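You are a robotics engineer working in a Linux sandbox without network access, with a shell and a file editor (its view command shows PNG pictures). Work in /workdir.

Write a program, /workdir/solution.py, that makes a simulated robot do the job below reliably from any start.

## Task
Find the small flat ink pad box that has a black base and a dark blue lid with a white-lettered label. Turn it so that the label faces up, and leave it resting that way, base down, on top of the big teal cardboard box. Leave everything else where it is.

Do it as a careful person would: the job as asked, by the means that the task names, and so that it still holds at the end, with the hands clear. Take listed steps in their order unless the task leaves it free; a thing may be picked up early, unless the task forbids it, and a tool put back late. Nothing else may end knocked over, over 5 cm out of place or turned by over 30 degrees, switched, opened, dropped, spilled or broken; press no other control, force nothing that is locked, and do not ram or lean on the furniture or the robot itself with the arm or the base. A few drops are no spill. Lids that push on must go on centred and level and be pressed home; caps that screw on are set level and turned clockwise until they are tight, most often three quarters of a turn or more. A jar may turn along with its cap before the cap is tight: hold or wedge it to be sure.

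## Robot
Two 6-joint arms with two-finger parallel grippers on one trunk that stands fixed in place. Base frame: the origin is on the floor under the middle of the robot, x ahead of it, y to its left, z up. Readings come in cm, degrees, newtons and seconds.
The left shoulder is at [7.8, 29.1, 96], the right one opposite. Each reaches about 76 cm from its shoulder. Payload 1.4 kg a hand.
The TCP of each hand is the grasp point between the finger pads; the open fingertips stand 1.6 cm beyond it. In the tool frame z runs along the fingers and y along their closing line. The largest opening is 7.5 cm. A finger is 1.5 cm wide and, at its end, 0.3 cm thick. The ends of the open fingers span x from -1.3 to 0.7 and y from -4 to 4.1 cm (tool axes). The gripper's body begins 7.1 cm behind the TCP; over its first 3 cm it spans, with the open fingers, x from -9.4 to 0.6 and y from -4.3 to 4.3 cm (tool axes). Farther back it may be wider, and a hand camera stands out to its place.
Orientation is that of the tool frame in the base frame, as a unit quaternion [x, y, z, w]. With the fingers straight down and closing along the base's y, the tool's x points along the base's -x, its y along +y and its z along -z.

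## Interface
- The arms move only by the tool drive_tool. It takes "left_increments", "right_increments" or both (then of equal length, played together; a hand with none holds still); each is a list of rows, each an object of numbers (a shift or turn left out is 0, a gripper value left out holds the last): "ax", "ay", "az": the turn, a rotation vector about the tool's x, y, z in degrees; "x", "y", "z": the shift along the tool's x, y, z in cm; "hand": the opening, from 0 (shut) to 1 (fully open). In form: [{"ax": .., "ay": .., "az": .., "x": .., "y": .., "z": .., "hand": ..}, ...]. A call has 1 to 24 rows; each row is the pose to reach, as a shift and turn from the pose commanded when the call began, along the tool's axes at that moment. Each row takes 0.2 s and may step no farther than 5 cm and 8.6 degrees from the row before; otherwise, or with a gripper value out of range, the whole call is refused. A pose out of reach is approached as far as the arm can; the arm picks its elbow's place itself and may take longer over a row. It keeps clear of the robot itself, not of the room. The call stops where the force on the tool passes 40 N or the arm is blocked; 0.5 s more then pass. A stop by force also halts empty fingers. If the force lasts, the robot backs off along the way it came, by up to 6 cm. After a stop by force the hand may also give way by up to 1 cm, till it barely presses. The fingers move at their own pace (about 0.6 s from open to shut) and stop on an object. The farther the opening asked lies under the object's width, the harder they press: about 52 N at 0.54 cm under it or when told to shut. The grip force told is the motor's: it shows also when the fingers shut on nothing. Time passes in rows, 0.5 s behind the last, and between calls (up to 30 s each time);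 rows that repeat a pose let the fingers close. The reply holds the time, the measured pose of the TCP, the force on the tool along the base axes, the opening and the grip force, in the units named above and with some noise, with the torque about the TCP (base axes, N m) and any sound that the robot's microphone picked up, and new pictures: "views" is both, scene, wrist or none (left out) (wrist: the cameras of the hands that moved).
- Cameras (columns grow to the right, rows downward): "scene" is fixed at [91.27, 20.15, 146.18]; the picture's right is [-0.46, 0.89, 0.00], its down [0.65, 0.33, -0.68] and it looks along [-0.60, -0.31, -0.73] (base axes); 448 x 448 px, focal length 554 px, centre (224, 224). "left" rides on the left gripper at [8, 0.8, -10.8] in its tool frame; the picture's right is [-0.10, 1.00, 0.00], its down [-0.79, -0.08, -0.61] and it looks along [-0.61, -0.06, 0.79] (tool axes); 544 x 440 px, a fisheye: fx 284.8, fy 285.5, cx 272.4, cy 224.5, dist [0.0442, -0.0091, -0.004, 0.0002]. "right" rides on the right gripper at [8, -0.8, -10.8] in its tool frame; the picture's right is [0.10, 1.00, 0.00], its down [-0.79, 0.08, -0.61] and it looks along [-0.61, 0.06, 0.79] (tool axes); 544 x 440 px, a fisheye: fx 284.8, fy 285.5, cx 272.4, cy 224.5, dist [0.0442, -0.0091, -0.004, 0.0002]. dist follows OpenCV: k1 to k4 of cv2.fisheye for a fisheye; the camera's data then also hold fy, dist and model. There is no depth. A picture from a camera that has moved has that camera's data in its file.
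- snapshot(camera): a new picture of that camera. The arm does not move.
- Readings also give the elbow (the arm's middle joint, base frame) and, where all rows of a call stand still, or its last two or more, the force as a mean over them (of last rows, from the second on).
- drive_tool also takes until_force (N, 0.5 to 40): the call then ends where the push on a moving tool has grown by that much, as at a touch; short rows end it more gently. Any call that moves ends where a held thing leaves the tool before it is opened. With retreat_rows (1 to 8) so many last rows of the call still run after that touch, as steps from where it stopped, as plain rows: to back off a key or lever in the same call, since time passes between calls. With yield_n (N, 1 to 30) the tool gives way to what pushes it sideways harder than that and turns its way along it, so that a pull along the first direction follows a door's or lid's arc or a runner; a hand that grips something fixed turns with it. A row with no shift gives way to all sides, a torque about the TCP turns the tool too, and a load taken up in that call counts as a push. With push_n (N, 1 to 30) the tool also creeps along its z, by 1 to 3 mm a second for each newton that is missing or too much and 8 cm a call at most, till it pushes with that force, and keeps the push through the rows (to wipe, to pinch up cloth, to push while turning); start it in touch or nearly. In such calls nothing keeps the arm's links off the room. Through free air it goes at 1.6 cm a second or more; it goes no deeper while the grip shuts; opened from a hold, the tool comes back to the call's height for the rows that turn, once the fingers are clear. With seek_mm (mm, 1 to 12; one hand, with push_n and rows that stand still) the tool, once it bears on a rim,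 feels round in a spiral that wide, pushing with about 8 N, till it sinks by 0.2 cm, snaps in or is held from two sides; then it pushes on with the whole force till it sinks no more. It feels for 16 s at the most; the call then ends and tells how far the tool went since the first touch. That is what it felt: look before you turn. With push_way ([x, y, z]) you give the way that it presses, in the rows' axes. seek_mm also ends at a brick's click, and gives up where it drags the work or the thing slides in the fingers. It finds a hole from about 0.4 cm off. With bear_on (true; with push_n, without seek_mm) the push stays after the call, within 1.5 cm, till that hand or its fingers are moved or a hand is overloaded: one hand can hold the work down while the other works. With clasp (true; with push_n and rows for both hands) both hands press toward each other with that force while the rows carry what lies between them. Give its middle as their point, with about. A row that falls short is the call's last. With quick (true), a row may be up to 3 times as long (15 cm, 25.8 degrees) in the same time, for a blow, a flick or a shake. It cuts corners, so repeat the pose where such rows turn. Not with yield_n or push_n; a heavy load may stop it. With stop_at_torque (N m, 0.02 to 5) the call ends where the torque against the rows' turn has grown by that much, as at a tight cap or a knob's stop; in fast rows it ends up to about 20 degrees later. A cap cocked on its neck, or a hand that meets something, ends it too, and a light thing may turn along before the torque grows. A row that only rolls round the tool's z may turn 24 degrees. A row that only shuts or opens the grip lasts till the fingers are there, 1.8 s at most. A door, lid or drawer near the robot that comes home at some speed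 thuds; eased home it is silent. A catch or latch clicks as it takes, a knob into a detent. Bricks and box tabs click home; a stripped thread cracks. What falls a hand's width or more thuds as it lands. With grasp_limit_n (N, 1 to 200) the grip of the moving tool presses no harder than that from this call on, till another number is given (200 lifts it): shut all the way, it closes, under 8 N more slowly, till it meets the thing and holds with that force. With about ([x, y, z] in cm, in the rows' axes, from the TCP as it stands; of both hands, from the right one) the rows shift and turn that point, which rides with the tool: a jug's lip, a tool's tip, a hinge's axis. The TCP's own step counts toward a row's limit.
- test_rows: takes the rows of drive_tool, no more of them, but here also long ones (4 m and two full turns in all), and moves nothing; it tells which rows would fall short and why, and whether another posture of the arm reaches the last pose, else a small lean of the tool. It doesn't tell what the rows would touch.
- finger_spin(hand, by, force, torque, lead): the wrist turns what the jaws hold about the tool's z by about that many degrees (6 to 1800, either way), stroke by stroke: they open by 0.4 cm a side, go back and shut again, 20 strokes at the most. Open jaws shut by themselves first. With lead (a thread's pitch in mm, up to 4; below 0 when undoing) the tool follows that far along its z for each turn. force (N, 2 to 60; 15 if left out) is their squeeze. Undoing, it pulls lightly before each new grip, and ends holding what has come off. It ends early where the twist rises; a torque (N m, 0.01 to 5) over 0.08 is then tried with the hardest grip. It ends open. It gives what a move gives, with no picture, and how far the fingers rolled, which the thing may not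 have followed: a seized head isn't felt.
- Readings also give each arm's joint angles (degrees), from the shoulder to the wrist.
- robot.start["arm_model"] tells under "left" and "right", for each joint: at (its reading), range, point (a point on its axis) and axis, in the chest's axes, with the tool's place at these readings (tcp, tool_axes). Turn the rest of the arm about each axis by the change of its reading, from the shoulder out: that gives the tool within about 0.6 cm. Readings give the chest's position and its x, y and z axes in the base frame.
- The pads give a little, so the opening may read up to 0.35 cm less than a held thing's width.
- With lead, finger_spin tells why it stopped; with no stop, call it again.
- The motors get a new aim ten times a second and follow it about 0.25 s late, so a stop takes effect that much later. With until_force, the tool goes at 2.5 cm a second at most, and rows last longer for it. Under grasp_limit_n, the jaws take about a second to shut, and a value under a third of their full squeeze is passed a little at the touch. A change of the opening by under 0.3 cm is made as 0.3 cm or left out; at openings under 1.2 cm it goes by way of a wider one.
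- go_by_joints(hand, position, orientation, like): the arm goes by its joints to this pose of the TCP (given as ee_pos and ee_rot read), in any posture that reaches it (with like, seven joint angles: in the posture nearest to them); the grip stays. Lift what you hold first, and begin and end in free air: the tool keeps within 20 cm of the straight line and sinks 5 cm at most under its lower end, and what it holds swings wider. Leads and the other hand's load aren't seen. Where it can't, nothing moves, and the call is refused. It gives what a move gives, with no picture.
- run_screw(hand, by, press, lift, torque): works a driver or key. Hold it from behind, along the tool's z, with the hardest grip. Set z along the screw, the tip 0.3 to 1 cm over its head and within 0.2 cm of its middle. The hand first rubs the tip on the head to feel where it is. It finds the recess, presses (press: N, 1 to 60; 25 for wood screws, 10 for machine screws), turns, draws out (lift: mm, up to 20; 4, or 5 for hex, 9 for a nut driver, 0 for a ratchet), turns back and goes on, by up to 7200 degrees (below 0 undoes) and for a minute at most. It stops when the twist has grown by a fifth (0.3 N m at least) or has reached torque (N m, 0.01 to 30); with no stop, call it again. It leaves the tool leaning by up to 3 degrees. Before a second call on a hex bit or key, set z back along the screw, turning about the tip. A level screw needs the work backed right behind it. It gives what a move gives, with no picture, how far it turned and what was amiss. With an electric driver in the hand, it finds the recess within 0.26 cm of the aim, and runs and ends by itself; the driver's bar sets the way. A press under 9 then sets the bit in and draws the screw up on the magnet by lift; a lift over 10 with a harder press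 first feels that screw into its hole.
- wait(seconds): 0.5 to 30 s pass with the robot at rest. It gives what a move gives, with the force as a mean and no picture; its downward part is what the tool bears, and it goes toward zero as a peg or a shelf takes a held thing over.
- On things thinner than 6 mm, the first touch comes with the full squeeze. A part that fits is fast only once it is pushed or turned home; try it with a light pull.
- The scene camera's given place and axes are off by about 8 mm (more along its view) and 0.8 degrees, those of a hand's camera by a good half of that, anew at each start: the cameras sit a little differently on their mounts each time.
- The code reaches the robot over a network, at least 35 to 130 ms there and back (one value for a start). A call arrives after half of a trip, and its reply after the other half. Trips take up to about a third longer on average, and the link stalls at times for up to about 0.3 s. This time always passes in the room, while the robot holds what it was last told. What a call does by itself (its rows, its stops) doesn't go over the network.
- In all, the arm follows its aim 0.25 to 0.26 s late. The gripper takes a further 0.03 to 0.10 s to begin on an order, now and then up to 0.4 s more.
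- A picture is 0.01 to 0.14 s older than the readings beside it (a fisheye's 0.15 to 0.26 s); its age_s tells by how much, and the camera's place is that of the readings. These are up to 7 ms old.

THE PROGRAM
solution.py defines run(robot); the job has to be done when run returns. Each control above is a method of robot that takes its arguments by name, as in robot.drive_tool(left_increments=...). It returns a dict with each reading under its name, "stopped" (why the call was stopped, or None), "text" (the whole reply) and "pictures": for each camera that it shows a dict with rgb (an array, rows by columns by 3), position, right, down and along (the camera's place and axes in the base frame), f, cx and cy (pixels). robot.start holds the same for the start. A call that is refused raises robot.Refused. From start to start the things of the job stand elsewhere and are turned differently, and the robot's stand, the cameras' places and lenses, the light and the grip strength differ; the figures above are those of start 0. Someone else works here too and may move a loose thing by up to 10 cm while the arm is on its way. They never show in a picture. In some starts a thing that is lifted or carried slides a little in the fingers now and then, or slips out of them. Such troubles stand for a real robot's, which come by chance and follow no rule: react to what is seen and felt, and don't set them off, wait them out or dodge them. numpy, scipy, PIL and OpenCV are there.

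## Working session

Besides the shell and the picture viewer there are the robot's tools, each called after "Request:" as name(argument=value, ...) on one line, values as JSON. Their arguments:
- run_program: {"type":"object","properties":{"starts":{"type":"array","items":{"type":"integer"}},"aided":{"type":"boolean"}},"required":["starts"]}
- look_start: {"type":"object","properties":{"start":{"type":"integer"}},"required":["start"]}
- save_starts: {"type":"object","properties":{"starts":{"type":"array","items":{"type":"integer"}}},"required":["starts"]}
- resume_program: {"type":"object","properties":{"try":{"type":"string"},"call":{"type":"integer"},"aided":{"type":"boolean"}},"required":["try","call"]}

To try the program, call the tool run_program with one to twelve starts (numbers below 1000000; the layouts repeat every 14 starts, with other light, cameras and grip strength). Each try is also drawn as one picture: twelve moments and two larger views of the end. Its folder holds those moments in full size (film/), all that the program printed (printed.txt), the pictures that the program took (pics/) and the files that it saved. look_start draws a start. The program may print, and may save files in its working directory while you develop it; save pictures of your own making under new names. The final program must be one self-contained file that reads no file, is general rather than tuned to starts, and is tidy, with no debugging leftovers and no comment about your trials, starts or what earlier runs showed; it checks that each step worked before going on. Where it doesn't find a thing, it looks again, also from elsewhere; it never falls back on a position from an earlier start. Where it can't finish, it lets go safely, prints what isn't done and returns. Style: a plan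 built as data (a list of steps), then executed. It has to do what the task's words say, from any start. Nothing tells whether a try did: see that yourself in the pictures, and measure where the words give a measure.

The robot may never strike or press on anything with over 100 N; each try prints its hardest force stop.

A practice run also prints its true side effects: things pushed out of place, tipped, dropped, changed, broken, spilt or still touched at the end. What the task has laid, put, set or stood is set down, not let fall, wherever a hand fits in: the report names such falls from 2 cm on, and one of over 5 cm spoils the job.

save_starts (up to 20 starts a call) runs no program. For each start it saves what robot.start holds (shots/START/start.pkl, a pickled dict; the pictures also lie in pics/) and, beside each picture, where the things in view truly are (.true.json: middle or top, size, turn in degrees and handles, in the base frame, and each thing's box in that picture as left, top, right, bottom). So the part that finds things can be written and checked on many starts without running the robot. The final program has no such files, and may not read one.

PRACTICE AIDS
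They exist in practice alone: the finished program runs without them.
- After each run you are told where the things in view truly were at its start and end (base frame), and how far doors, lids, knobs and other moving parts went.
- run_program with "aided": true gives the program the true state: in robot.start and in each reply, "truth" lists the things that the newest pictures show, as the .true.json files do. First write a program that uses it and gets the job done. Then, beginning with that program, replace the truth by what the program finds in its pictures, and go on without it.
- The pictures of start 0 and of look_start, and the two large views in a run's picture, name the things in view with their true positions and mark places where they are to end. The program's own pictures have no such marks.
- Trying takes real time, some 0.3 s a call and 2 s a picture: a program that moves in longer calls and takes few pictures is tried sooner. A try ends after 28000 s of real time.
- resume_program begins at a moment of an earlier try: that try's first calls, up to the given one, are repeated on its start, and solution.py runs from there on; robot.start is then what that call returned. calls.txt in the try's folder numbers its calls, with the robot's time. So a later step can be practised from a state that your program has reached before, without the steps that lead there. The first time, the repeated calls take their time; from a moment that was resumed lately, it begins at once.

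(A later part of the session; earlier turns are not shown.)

Request:
run_program(starts=[200,201,202,203,204,205,206,207,208,209,210,211])

```text
start 200: the program ran to its end; ended at 72 s after 33 calls; force stops 0; side effects: none; picture: runs/018_start200/film.png
truly, at the start (base frame, cm): ink pad case middle [65.4, 9.6, 77.2], turned 45.0 degrees; supply box middle [57.6, -3.9, 79.5], turned 53.0 degrees; kraft gift box middle [46.0, -33.2, 76.5], turned -135.0 degrees; filled resin mould middle [55.9, -24.7, 75.8], turned -135.0 degrees; filled resin mould middle [62.2, -18.4, 75.8], turned -135.0 degrees; wooden plaque middle [37.5, -42.4, 75.6], turned -135.0 degrees; separated paint bottle middle [45.6, -45.6, 80.0], turned -135.0 degrees; clip box middle [67.9, 7.1, 76.7], turned 45.0 degrees; separated paint bottle middle [52.3, -45.3, 80.0], turned -135.0 degrees
truly, at the end (base frame, cm): ink pad case middle [58.2, -4.4, 84.8], turned -66.0 degrees; supply box middle [57.6, -3.9, 79.5], turned 53.0 degrees; gift box lid middle [30.1, -52.0, 76.0], turned -135.0 degrees; wooden plaque middle [37.5, -42.4, 75.6], turned -135.0 degrees; separated paint bottle middle [45.6, -45.6, 80.0], turned -135.0 degrees; kraft gift box middle [46.0, -33.2, 76.5], turned -135.0 degrees; badge front middle [20.5, -60.1, 75.4], turned -135.0 degrees; wooden rosette middle [35.4, -58.0, 75.4], turned -135.0 degrees; separated paint bottle middle [52.3, -45.3, 80.0], turned -135.0 degrees; badge front middle [24.7, -64.3, 75.4], turned -135.0 degrees; badge back middle [14.8, -65.8, 75.3], turned -135.0 degrees; badge front middle [29.0, -68.6, 75.4], turned -135.0 degrees; badge back middle [19.1, -70.0, 75.3], turned -135.0 degrees; glue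 gun trigger middle [48.0, -67.8, 84.2], slid to -0.0 (shut 0.0, open 1.4); filled resin mould middle [55.9, -24.7, 75.8], turned -135.0 degrees
truly, parts that move: glue gun trigger slides from 0 (shut) to 14 (open) mm: -0 at the start, -0 to -0 on the way, -0 at the end
find the box and the pad
choose a hand and a grasp
come near the pad
line up with the pad
come close to the pad
put the fingers round the pad
grip the pad
lift the pad
carry the pad over its place
lower the pad
set the pad down
let go and withdraw
find the box and the pad
draw the hands clear
Done: the ink pad lies label up on the teal box.

start 201: the program ran to its end; ended at 136 s after 60 calls; force stops 0; side effects: none; picture: runs/018_start201/film.png
truly, at the start (base frame, cm): ink pad case middle [65.4, 2.5, 77.2], turned 45.0 degrees; supply box middle [52.5, -18.2, 79.5], turned 62.0 degrees; kraft gift box middle [46.0, -40.3, 76.5], turned -135.0 degrees; filled resin mould middle [55.9, -31.8, 75.8], turned -135.0 degrees; filled resin mould middle [62.2, -25.5, 75.8], turned -135.0 degrees; wooden plaque middle [37.5, -49.5, 75.6], turned -135.0 degrees; separated paint bottle middle [45.6, -52.7, 80.0], turned -135.0 degrees; separated paint bottle middle [52.3, -52.3, 80.0], turned -135.0 degrees; clip box middle [67.9, 0.0, 76.7], turned 45.0 degrees; paint dish middle [72.5, -27.9, 75.5], turned -45.0 degrees; gift box lid middle [30.1, -59.0, 76.0], turned -135.0 degrees
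truly, at the end (base frame, cm): ink pad case middle [53.2, -18.1, 84.8], turned -10.0 degrees; supply box middle [52.3, -18.2, 79.5], turned 62.0 degrees; wooden plaque middle [37.5, -49.5, 75.6], turned -135.0 degrees; gift box lid middle [30.1, -59.0, 76.0], turned -135.0 degrees; kraft gift box middle [46.0, -40.3, 76.5], turned -135.0 degrees; separated paint bottle middle [45.6, -52.7, 80.0], turned -135.0 degrees; separated paint bottle middle [52.3, -52.3, 80.0], turned -135.0 degrees; badge front middle [20.5, -67.2, 75.4], turned -135.0 degrees; wooden rosette middle [35.4, -65.1, 75.4], turned -135.0 degrees; filled resin mould middle [55.9, -31.8, 75.8], turned -135.0 degrees
truly, parts that move: resin lamp power switch turns from -7 (shut) to 7 (open) degrees: -7 at the start, -7 to -7 on the way, -7 at the end; resin lamp start button slides from 0 (shut) to 2 (open) mm: -0 at the start, -0 to -0 on the way, -0 at the end
find the box and the pad
choose a hand and a grasp
come near the pad
line up with the pad
come close to the pad
put the fingers round the pad
grip the pad
lift the pad
carry the pad over its place
lower the pad
set the pad down
let go and withdraw
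find the box and the pad
choose a hand and a grasp
come near the pad
line up with the pad
come close to the pad
put the fingers round the pad
grip the pad
lift the pad
carry the pad over its place
lower the pad
set the pad down
let go and withdraw
find the box and the pad
draw the hands clear
Done: the ink pad lies label up on the teal box.

start 202: the program ran to its end; ended at 75 s after 32 calls; force stops 0; side effects: none; picture: runs/018_start202/film.png
truly, at the start (base frame, cm): ink pad case middle [65.4, 9.6, 77.2], turned 45.0 degrees; supply box middle [44.3, -1.3, 79.5], turned 110.0 degrees; ink pad case middle [68.0, 17.1, 75.8], turned -45.0 degrees; clip box middle [67.9, 7.1, 76.7], turned 45.0 degrees; kraft gift box middle [46.0, -33.2, 76.5], turned -135.0 degrees; filled resin mould middle [55.9, -24.7, 75.8], turned -135.0 degrees; wooden plaque middle [37.5, -42.4, 75.6], turned -135.0 degrees
truly, at the end (base frame, cm): ink pad case middle [44.7, -1.6, 84.8], turned -57.0 degrees; supply box middle [44.3, -1.3, 79.5], turned 110.0 degrees; gift box lid middle [30.1, -52.0, 76.0], turned -135.0 degrees; wooden plaque middle [37.5, -42.4, 75.6], turned -135.0 degrees; separated paint bottle middle [45.6, -45.6, 80.0], turned -135.0 degrees; badge front middle [20.5, -60.1, 75.4], turned -135.0 degrees; kraft gift box middle [46.0, -33.2, 76.5], turned -135.0 degrees; wooden rosette middle [35.4, -58.0, 75.4], turned -135.0 degrees; badge front middle [24.8, -64.3, 75.4], turned -135.0 degrees; separated paint bottle middle [52.3, -45.2, 80.0], turned -135.0 degrees; badge back middle [14.9, -65.8, 75.3], turned -135.0 degrees; badge front middle [29.0, -68.6, 75.4], turned -135.0 degrees; badge back middle [19.1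, -70.0, 75.3], turned -135.0 degrees; glue gun trigger middle [48.0, -67.8, 84.2], slid to -0.0 (shut 0.0, open 1.4)
truly, parts that move: glue gun trigger slides from 0 (shut) to 14 (open) mm: -0 at the start, -0 to -0 on the way, -0 at the end
find the box and the pad
choose a hand and a grasp
come near the pad
line up with the pad
come close to the pad
put the fingers round the pad
grip the pad
lift the pad
carry the pad over its place
lower the pad
set the pad down
let go and withdraw
find the box and the pad
draw the hands clear
Done: the ink pad lies label up on the teal box.

start 203: the program ran to its end; ended at 79 s after 33 calls; force stops 0; side effects: none; picture: runs/018_start203/film.png
truly, at the start (base frame, cm): ink pad case middle [58.3, 9.6, 77.2], turned 45.0 degrees; supply box middle [44.7, -6.9, 79.5], turned -4.0 degrees; filled resin mould middle [48.8, -24.7, 75.8], turned -135.0 degrees; kraft gift box middle [38.9, -33.2, 76.5], turned -135.0 degrees; filled resin mould middle [55.2, -18.4, 75.8], turned -135.0 degrees; clip box middle [60.8, 7.1, 76.7], turned 45.0 degrees; wooden plaque middle [30.4, -42.4, 75.6], turned -135.0 degrees; separated paint bottle middle [38.6, -45.6, 80.0], turned -135.0 degrees; paint dish middle [65.4, -20.8, 75.5], turned -45.0 degrees; separated paint bottle middle [45.3, -45.2, 80.0], turned -135.0 degrees; water jar middle [71.8, -13.8, 81.0], turned -45.0 degrees
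truly, at the end (base frame, cm): ink pad case middle [44.9, -7.4, 84.8], turned 165.0 degrees; supply box middle [44.6, -6.9, 79.5], turned -4.0 degrees; wooden plaque middle [30.4, -42.4, 75.6], turned -135.0 degrees; separated paint bottle middle [38.6, -45.6, 80.0], turned -135.0 degrees; gift box lid middle [23.0, -52.0, 76.0], turned -135.0 degrees; kraft gift box middle [38.9, -33.2, 76.5], turned -135.0 degrees; separated paint bottle middle [45.3, -45.2, 80.0], turned -135.0 degrees; wooden rosette middle [28.3, -58.0, 75.4], turned -135.0 degrees; badge front middle [13.5, -60.1, 75.4], turned -135.0 degrees; badge front middle [17.7, -64.3, 75.4], turned -135.0 degrees; filled resin mould middle [48.8, -24.7, 75.8], turned -135.0 degrees; glue gun trigger middle [41.0, -67.8, 84.2], slid to -0.0 (shut 0.0, open 1.4); paint shaker power switch middle [50.0, -57.7, 79.9], turned to -7.0 degrees (shut -7.0, open 7.0); glue gun base power switch middle [38.1, -64.9, 76.6], turned to -7.0 degrees (shut -7.0, open 7.0); badge front middle [21.9, -68.6, 75.4], turned -135.0 degrees; badge back middle [7.8, -65.8, 75.3], turned -135.0 degrees
truly, parts that move: glue gun trigger slides from 0 (shut) to 14 (open) mm: -0 at the start, -0 to -0 on the way, -0 at the end; paint shaker power switch turns from -7 (shut) to 7 (open) degrees: -7 at the start, -7 to -7 on the way, -7 at the end; glue gun base power switch turns from -7 (shut) to 7 (open) degrees: -7 at the start, -7 to -7 on the way, -7 at the end
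find the box and the pad
choose a hand and a grasp
come near the pad
line up with the pad
come close to the pad
put the fingers round the pad
grip the pad
lift the pad
carry the pad over its place
lower the pad
set the pad down
let go and withdraw
find the box and the pad
draw the hands clear
Done: the ink pad lies label up on the teal box.

start 204: the program ran to its end; ended at 77 s after 33 calls; force stops 0; side effects: none; picture: runs/018_start204/film.png
truly, at the start (base frame, cm): ink pad case middle [58.3, 2.5, 77.2], turned 45.0 degrees; supply box middle [46.5, -8.7, 79.5], turned 156.0 degrees; filled resin mould middle [48.8, -31.8, 75.8], turned -135.0 degrees; kraft gift box middle [38.9, -40.3, 76.5], turned -135.0 degrees; filled resin mould middle [55.2, -25.5, 75.8], turned -135.0 degrees; wooden plaque middle [30.4, -49.5, 75.6], turned -135.0 degrees; separated paint bottle middle [38.5, -52.7, 80.0], turned -135.0 degrees; clip box middle [60.8, 0.0, 76.7], turned 45.0 degrees; separated paint bottle middle [45.3, -52.3, 80.0], turned -135.0 degrees; paint dish middle [65.4, -27.9, 75.5], turned -45.0 degrees; water jar middle [71.8, -20.9, 81.0], turned -45.0 degrees
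truly, at the end (base frame, cm): ink pad case middle [46.6, -9.2, 84.8], turned 169.0 degrees; supply box middle [46.2, -8.8, 79.5], turned 157.0 degrees; wooden plaque middle [30.4, -49.5, 75.6], turned -135.0 degrees; kraft gift box middle [38.9, -40.3, 76.5], turned -135.0 degrees; separated paint bottle middle [38.5, -52.7, 80.0], turned -135.0 degrees; gift box lid middle [23.0, -59.0, 76.0], turned -135.0 degrees; separated paint bottle middle [45.3, -52.3, 80.0], turned -135.0 degrees; filled resin mould middle [48.8, -31.8, 75.8], turned -135.0 degrees; wooden rosette middle [28.3, -65.1, 75.4], turned -135.0 degrees; badge front middle [13.4, -67.2, 75.4], turned -135.0 degrees; filled resin mould middle [55.2, -25.5, 75.8], turned -135.0 degrees; badge front middle [17.7, -71.4, 75.4], turned -135.0 degrees
find the box and the pad
choose a hand and a grasp
come near the pad
line up with the pad
come close to the pad
put the fingers round the pad
grip the pad
lift the pad
carry the pad over its place
lower the pad
set the pad down
let go and withdraw
find the box and the pad
draw the hands clear
Done: the ink pad lies label up on the teal box.

start 205: the program ran to its end; ended at 93 s after 39 calls; force stops 0; side effects: none; picture: runs/018_start205/film.png
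truly, at the start (base frame, cm): ink pad case middle [58.3, 9.6, 77.2], turned 45.0 degrees; supply box middle [46.5, -5.9, 79.5], turned 6.0 degrees; kraft gift box middle [38.9, -33.2, 76.5], turned -135.0 degrees; filled resin mould middle [48.8, -24.7, 75.8], turned -135.0 degrees; filled resin mould middle [55.2, -18.4, 75.8], turned -135.0 degrees; wooden plaque middle [30.4, -42.4, 75.6], turned -135.0 degrees; clip box middle [60.8, 7.1, 76.7], turned 45.0 degrees; separated paint bottle middle [38.5, -45.6, 80.0], turned -135.0 degrees; separated paint bottle middle [45.3, -45.3, 80.0], turned -135.0 degrees; ink pad case middle [63.7, 19.9, 75.8], turned -45.0 degrees; paint dish middle [65.4, -20.9, 75.5], turned -45.0 degrees; gift box lid middle [23.0, -52.0, 76.0], turned -135.0 degrees
truly, at the end (base frame, cm): ink pad case middle [45.6, -6.1, 84.8], turned -67.0 degrees; supply box middle [46.5, -5.9, 79.5], turned 5.0 degrees; wooden plaque middle [30.4, -42.4, 75.6], turned -135.0 degrees; separated paint bottle middle [38.5, -45.6, 80.0], turned -135.0 degrees; gift box lid middle [23.0, -52.0, 76.0], turned -135.0 degrees; kraft gift box middle [38.9, -33.2, 76.5], turned -135.0 degrees; separated paint bottle middle [45.3, -45.3, 80.0], turned -135.0 degrees; wooden rosette middle [28.3, -58.0, 75.4], turned -135.0 degrees; badge front middle [13.4, -60.1, 75.4], turned -135.0 degrees; filled resin mould middle [48.8, -24.7, 75.8], turned -135.0 degrees; badge front middle [17.7, -64.3, 75.4], turned -135.0 degrees; glue gun trigger middle [40.9, -67.8, 84.2], slid to -0.0 (shut 0.0, open 1.4); paint shaker power switch middle [49.9, -57.7, 79.9], turned to -7.0 degrees (shut -7.0, open 7.0); glue gun base power switch middle [38.0, -64.9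, 76.6], turned to -7.0 degrees (shut -7.0, open 7.0); badge front middle [21.9, -68.6, 75.4], turned -135.0 degrees; badge back middle [7.8, -65.8, 75.3], turned -135.0 degrees
truly, parts that move: resin lamp power switch turns from -7 (shut) to 7 (open) degrees: -7 at the start, -7 to -7 on the way, -7 at the end; resin lamp start button slides from 0 (shut) to 2 (open) mm: -0 at the start, -0 to -0 on the way, -0 at the end; resin lamp tray slides from 0 (shut) to 115 (open) mm: 0 at the start, 0 to 0 on the way, 0 at the end; paint shaker cup slides from 0 (shut) to 3 (open) mm: -0 at the start, -0 to -0 on the way, -0 at the end; paint shaker rotor turns from 0 (shut) to 360 (open) degrees: 0 at the start, 0 to 0 on the way, 0 at the end; paint shaker power switch turns from -7 (shut) to 7 (open) degrees: -7 at the start, -7 to -7 on the way, -7 at the end; glue gun base power switch turns from -7 (shut) to 7 (open) degrees: -7 at the start, -7 to -7 on the way, -7 at the end; glue gun trigger slides from 0 (shut) to 14 (open) mm: -0 at the start, -0 to -0 on the way, -0 at the end
find the box and the pad
choose a hand and a grasp
come near the pad
line up with the pad
come close to the pad
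put the fingers round the pad
grip the pad
lift the pad
carry the pad over its place
lower the pad
set the pad down
let go and withdraw
find the box and the pad
draw the hands clear
Done: the ink pad lies label up on the teal box.

start 206: the program ran to its end; ended at 79 s after 35 calls; force stops 0; side effects: none; picture: runs/018_start206/film.png
truly, at the start (base frame, cm): ink pad case middle [61.8, 6.1, 77.2], turned 45.0 degrees; supply box middle [50.5, -1.8, 79.5], turned -86.0 degrees; filled resin mould middle [52.3, -28.3, 75.8], turned -135.0 degrees; kraft gift box middle [42.4, -36.8, 76.5], turned -135.0 degrees; filled resin mould middle [58.7, -21.9, 75.8], turned -135.0 degrees; clip box middle [64.3, 3.6, 76.7], turned 45.0 degrees; wooden plaque middle [34.0, -45.9, 75.6], turned -135.0 degrees; separated paint bottle middle [42.1, -49.1, 80.0], turned -135.0 degrees
truly, at the end (base frame, cm): ink pad case middle [51.0, -1.6, 84.8], turned 177.0 degrees; supply box middle [50.4, -2.5, 79.5], turned -88.0 degrees; wooden plaque middle [34.0, -45.9, 75.6], turned -135.0 degrees; gift box lid middle [26.5, -55.5, 76.0], turned -135.0 degrees; separated paint bottle middle [42.1, -49.1, 80.0], turned -135.0 degrees; kraft gift box middle [42.4, -36.8, 76.5], turned -135.0 degrees; separated paint bottle middle [48.8, -48.8, 80.0], turned -135.0 degrees; wooden rosette middle [31.8, -61.5, 75.4], turned -135.0 degrees; badge front middle [17.0, -63.6, 75.4], turned -135.0 degrees; filled resin mould middle [52.3, -28.3, 75.8], turned -135.0 degrees; badge front middle [21.2, -67.9, 75.4], turned -135.0 degrees; badge back middle [11.3, -69.3, 75.3], turned -135.0 degrees
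find the box and the pad
choose a hand and a grasp
come near the pad
line up with the pad
come close to the pad
put the fingers round the pad
grip the pad
lift the pad
carry the pad over its place
lower the pad
set the pad down
let go and withdraw
find the box and the pad
draw the hands clear
Done: the ink pad lies label up on the teal box.

start 207: the program ran to its end; ended at 75 s after 33 calls; force stops 0; side effects: none; picture: runs/018_start207/film.png
truly, at the start (base frame, cm): ink pad case middle [65.4, 9.6, 77.2], turned 45.0 degrees; supply box middle [46.8, -6.1, 79.5], turned -6.0 degrees; kraft gift box middle [46.0, -33.2, 76.5], turned -135.0 degrees; filled resin mould middle [55.9, -24.7, 75.8], turned -135.0 degrees; wooden plaque middle [37.5, -42.4, 75.6], turned -135.0 degrees; filled resin mould middle [62.2, -18.4, 75.8], turned -135.0 degrees; separated paint bottle middle [45.6, -45.6, 80.0], turned -135.0 degrees; clip box middle [67.9, 7.1, 76.7], turned 45.0 degrees; separated paint bottle middle [52.3, -45.2, 80.0], turned -135.0 degrees; ink pad case middle [71.9, 21.0, 75.8], turned -45.0 degrees; gift box lid middle [30.1, -52.0, 76.0], turned -135.0 degrees
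truly, at the end (base frame, cm): ink pad case middle [46.8, -6.5, 84.8], turned 163.0 degrees; supply box middle [46.7, -6.1, 79.5], turned -6.0 degrees; gift box lid middle [30.1, -52.0, 76.0], turned -135.0 degrees; wooden plaque middle [37.5, -42.4, 75.6], turned -135.0 degrees; separated paint bottle middle [45.6, -45.6, 80.0], turned -135.0 degrees; kraft gift box middle [46.0, -33.2, 76.5], turned -135.0 degrees; badge front middle [20.5, -60.1, 75.4], turned -135.0 degrees; wooden rosette middle [35.4, -58.0, 75.4], turned -135.0 degrees; separated paint bottle middle [52.3, -45.2, 80.0], turned -135.0 degrees; badge front middle [24.8, -64.3, 75.4], turned -135.0 degrees; badge back middle [14.9, -65.8, 75.3], turned -135.0 degrees; badge front middle [29.0, -68.6, 75.4], turned -135.0 degrees; badge back middle [19.1, -70.0, 75.3], turned -135.0 degrees
find the box and the pad
choose a hand and a grasp
come near the pad
line up with the pad
come close to the pad
put the fingers round the pad
grip the pad
lift the pad
carry the pad over its place
lower the pad
set the pad down
let go and withdraw
find the box and the pad
draw the hands clear
Done: the ink pad lies label up on the teal box.

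start 208: the program ran to its end; ended at 84 s after 35 calls; force stops 0; side effects: none; picture: runs/018_start208/film.png
truly, at the start (base frame, cm): ink pad case middle [65.4, 2.5, 77.2], turned 45.0 degrees; supply box middle [49.6, -15.1, 79.5], turned 143.0 degrees; kraft gift box middle [46.0, -40.3, 76.5], turned -135.0 degrees; filled resin mould middle [55.9, -31.8, 75.8], turned -135.0 degrees; filled resin mould middle [62.2, -25.5, 75.8], turned -135.0 degrees; wooden plaque middle [37.5, -49.5, 75.6], turned -135.0 degrees; separated paint bottle middle [45.6, -52.7, 80.0], turned -135.0 degrees; separated paint bottle middle [52.3, -52.3, 80.0], turned -135.0 degrees; clip box middle [67.9, 0.0, 76.7], turned 45.0 degrees; paint dish middle [72.5, -27.9, 75.5], turned -45.0 degrees; gift box lid middle [30.1, -59.0, 76.0], turned -135.0 degrees
truly, at the end (base frame, cm): ink pad case middle [48.0, -14.0, 84.8], turned -73.0 degrees; supply box middle [49.6, -14.9, 79.5], turned 142.0 degrees; wooden plaque middle [37.5, -49.5, 75.6], turned -135.0 degrees; gift box lid middle [30.1, -59.0, 76.0], turned -135.0 degrees; kraft gift box middle [46.0, -40.3, 76.5], turned -135.0 degrees; separated paint bottle middle [45.6, -52.7, 80.0], turned -135.0 degrees; badge front middle [20.5, -67.2, 75.4], turned -135.0 degrees; separated paint bottle middle [52.3, -52.3, 80.0], turned -135.0 degrees; wooden rosette middle [35.4, -65.1, 75.4], turned -135.0 degrees; filled resin mould middle [55.9, -31.8, 75.8], turned -135.0 degrees; badge front middle [24.7, -71.4, 75.4], turned -135.0 degrees
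find the box and the pad
choose a hand and a grasp
come near the pad
line up with the pad
come close to the pad
put the fingers round the pad
grip the pad
lift the pad
carry the pad over its place
lower the pad
set the pad down
let go and withdraw
find the box and the pad
draw the hands clear
Done: the ink pad lies label up on the teal box.

start 209: the program ran to its end; ended at 75 s after 32 calls; force stops 0; side effects: none; picture: runs/018_start209/film.png
truly, at the start (base frame, cm): ink pad case middle [61.8, 6.1, 77.2], turned 45.0 degrees; supply box middle [44.7, -0.7, 79.5], turned -119.0 degrees; filled resin mould middle [52.3, -28.3, 75.8], turned -135.0 degrees; filled resin mould middle [58.7, -21.9, 75.8], turned -135.0 degrees; kraft gift box middle [42.4, -36.8, 76.5], turned -135.0 degrees; clip box middle [64.3, 3.5, 76.7], turned 45.0 degrees; wooden plaque middle [33.9, -46.0, 75.6], turned -135.0 degrees
truly, at the end (base frame, cm): ink pad case middle [45.1, -1.0, 84.8], turned -60.0 degrees; supply box middle [44.7, -0.7, 79.5], turned -119.0 degrees; wooden plaque middle [33.9, -46.0, 75.6], turned -135.0 degrees; gift box lid middle [26.5, -55.5, 76.0], turned -135.0 degrees; separated paint bottle middle [42.1, -49.1, 80.0], turned -135.0 degrees; kraft gift box middle [42.4, -36.8, 76.5], turned -135.0 degrees; separated paint bottle middle [48.8, -48.8, 80.0], turned -135.0 degrees; wooden rosette middle [31.8, -61.5, 75.4], turned -135.0 degrees; badge front middle [17.0, -63.6, 75.4], turned -135.0 degrees; filled resin mould middle [52.3, -28.3, 75.8], turned -135.0 degrees; badge front middle [21.2, -67.9, 75.4], turned -135.0 degrees; badge back middle [11.3, -69.3, 75.3], turned -135.0 degrees
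find the box and the pad
choose a hand and a grasp
come near the pad
line up with the pad
come close to the pad
put the fingers round the pad
grip the pad
lift the pad
carry the pad over its place
lower the pad
set the pad down
let go and withdraw
find the box and the pad
draw the hands clear
Done: the ink pad lies label up on the teal box.

start 210: the program ran to its end; ended at 74 s after 32 calls; force stops 0; side effects: none; picture: runs/018_start210/film.png
truly, at the start (base frame, cm): ink pad case middle [43.4, 12.3, 77.2], turned 135.0 degrees; supply box middle [65.8, -12.1, 79.5], turned 45.0 degrees; gooseneck lamp power switch middle [38.4, 56.1, 78.7], turned to -7.0 degrees (shut -7.0, open 7.0); gooseneck lamp middle [49.2, 60.5, 88.8], turned -45.0 degrees; reading glasses middle [44.2, 46.3, 77.1], turned -25.0 degrees; number painting middle [64.0, 49.2, 95.3], turned -45.0 degrees; ink pad case middle [34.0, 16.9, 75.8], turned 45.0 degrees; paint pot middle [54.5, 45.2, 75.7], turned 45.0 degrees; clip box middle [46.0, 14.8, 76.7], turned 135.0 degrees; paint pot middle [56.2, 43.2, 75.7], turned 45.0 degrees; paint pot middle [56.4, 47.2, 75.7], turned 45.0 degrees; paint pot middle [58.1, 45.1, 75.7], turned 45.0 degrees; paint pot middle [57.9, 41.2, 75.7], turned 45.0 degrees; picture card middle [55.5, 33.6, 75.0], turned -35.0 degrees; table easel middle [67.3, 52.5, 95.1], turned -45.0 degrees; paint pot middle [59.8, 43.1, 75.7], turned 45.0 degrees
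truly, at the end (base frame, cm): ink pad case middle [64.7, -14.0, 84.8], turned -16.0 degrees; supply box middle [65.8, -12.1, 79.5], turned 45.0 degrees; ink pad case middle [34.0, 16.9, 75.8], turned 45.0 degrees; reading glasses middle [44.2, 46.3, 77.1], turned -25.0 degrees; gooseneck lamp power switch middle [38.4, 56.1, 78.7], turned to -7.0 degrees (shut -7.0, open 7.0); gooseneck lamp middle [49.2, 60.5, 88.8], turned -45.0 degrees; clip box middle [46.0, 14.8, 76.7], turned 135.0 degrees; paint pot middle [54.5, 45.2, 75.7], turned 45.0 degrees; picture card middle [55.5, 33.6, 75.0], turned -35.0 degrees; paint pot middle [56.2, 43.2, 75.7], turned 45.0 degrees
truly, parts that move: gooseneck lamp power switch turns from -7 (shut) to 7 (open) degrees: -7 at the start, -7 to -7 on the way, -7 at the end
find the box and the pad
choose a hand and a grasp
come near the pad
line up with the pad
come close to the pad
put the fingers round the pad
grip the pad
lift the pad
carry the pad over its place
lower the pad
set the pad down
let go and withdraw
find the box and the pad
draw the hands clear
Done: the ink pad lies label up on the teal box.

start 211: the program ran to its end; ended at 126 s after 60 calls; force stops 0; side effects: none; picture: runs/018_start211/film.png
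truly, at the start (base frame, cm): ink pad case middle [64.4, 13.0, 77.2], turned 90.0 degrees; supply box middle [58.9, -11.8, 79.5], turned -31.0 degrees; ink pad case middle [61.0, 28.0, 75.8], turned 0.0 degrees; clip box middle [68.0, 13.0, 76.7], turned 90.0 degrees
truly, at the end (base frame, cm): ink pad case middle [59.4, -11.4, 84.8], turned -6.0 degrees; supply box middle [58.7, -11.7, 79.5], turned -31.0 degrees
find the box and the pad
choose a hand and a grasp
come near the pad
line up with the pad
come close to the pad
put the fingers round the pad
grip the pad
lift the pad
carry the pad over its place
lower the pad
set the pad down
let go and withdraw
find the box and the pad
choose a hand and a grasp
come near the pad
line up with the pad
come close to the pad
put the fingers round the pad
grip the pad
lift the pad
carry the pad over its place
lower the pad
set the pad down
let go and withdraw
find the box and the pad
draw the hands clear
Done: the ink pad lies label up on the teal box.
```

View /workdir/runs/018_start200/film.png

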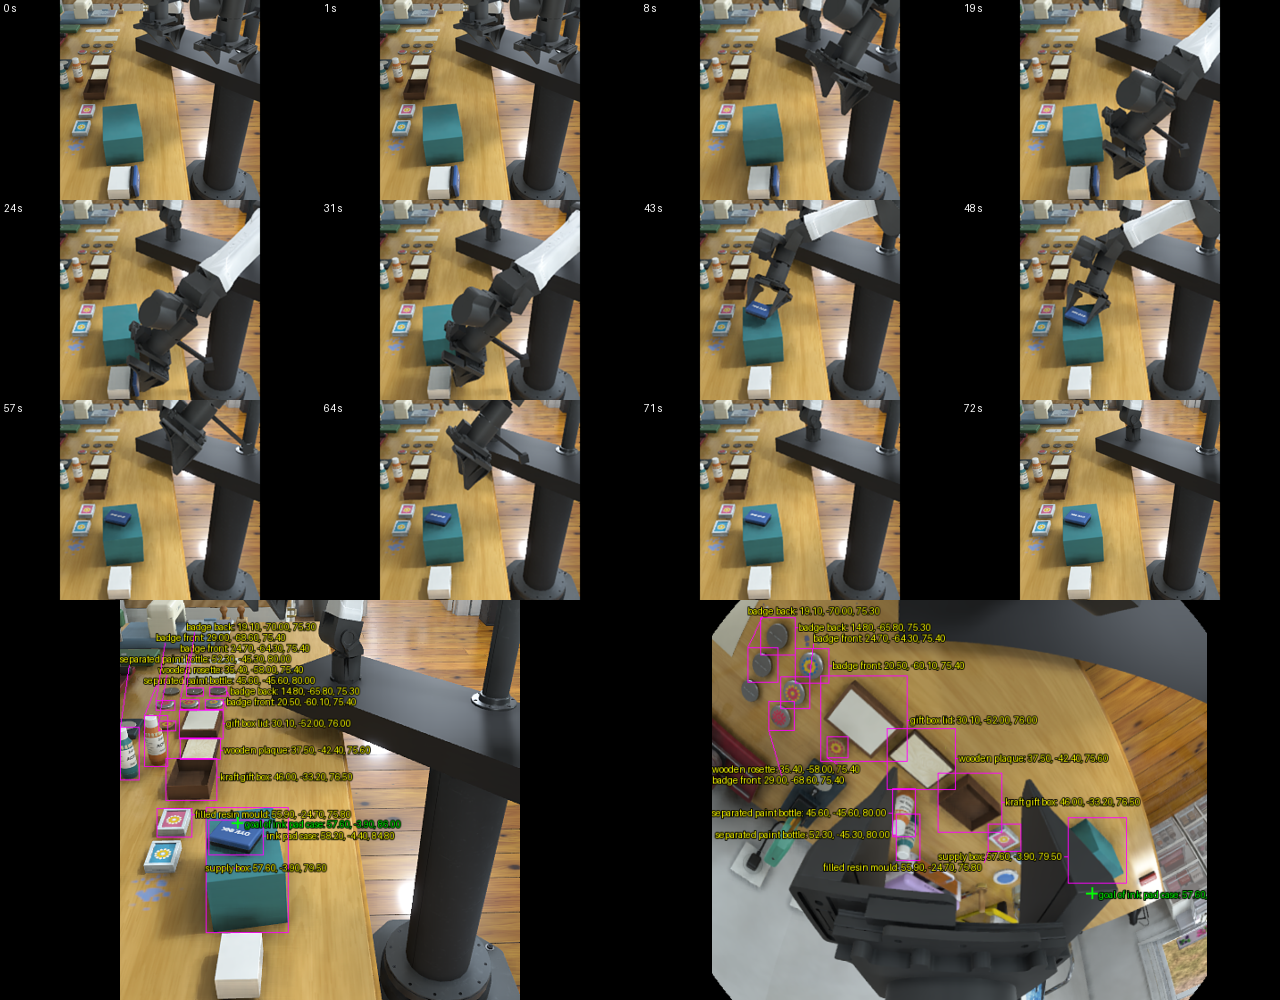

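```bash
cd /workdir; cp solution.py dev/solution_018.py; ls runs/018_start200 runs/018_start200/film runs/018_start200/pics
```

```text
runs/018_start200:
calls.txt
film
film.png
pics
printed.txt
solution.py

runs/018_start200/film:
00_0s.png
01_1s.png
02_8s.png
03_19s.png
04_24s.png
05_31s.png
06_43s.png
07_48s.png
08_57s.png
09_64s.png
10_71s.png
11_72s.png

runs/018_start200/pics:
000_left.json
000_left.png
000_right.json
000_right.png
000_scene.json
000_scene.png
001_scene.json
001_scene.png
005_left.json
005_left.png
007_left.json
007_left.png
010_left.json
010_left.png
012_left.json
012_left.png
014_left.json
014_left.png
017_left.json
017_left.png
021_left.json
021_left.png
025_left.json
025_left.png
028_left.json
028_left.png
030_left.json
030_left.png
037_left.json
037_left.png
040_left.json
040_left.png
```

```bash
cd /workdir; cat > dev/ends.py <<'E'
import sys,glob,cv2,numpy as np
tiles=[]
for d in sorted(glob.glob(f'runs/{sys.argv[1]}_start*')):
    f=sorted(glob.glob(d+'/pics/*_left.png')+glob.glob(d+'/pics/*_right.png'),key=lambda p:p.split('/')[-1])[-1]
    a=cv2.imread(f)[20:340,112:432]
    b=cv2.resize(cv2.imread(sorted(glob.glob(d+'/film/*.png'))[-1]),(320,320))
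    t=np.hstack([a,b]); cv2.putText(t,d.split('/')[-1],(4,16),0,0.55,(255,255,255),2); tiles.append(t)
while len(tiles)%3: tiles.append(tiles[0]*0)
cv2.imwrite('dev/ends.png',np.vstack([np.hstack(tiles[i:i+3]) for i in range(0,len(tiles),3)]))
E
python dev/ends.py 018
```

```text
(no output)
```

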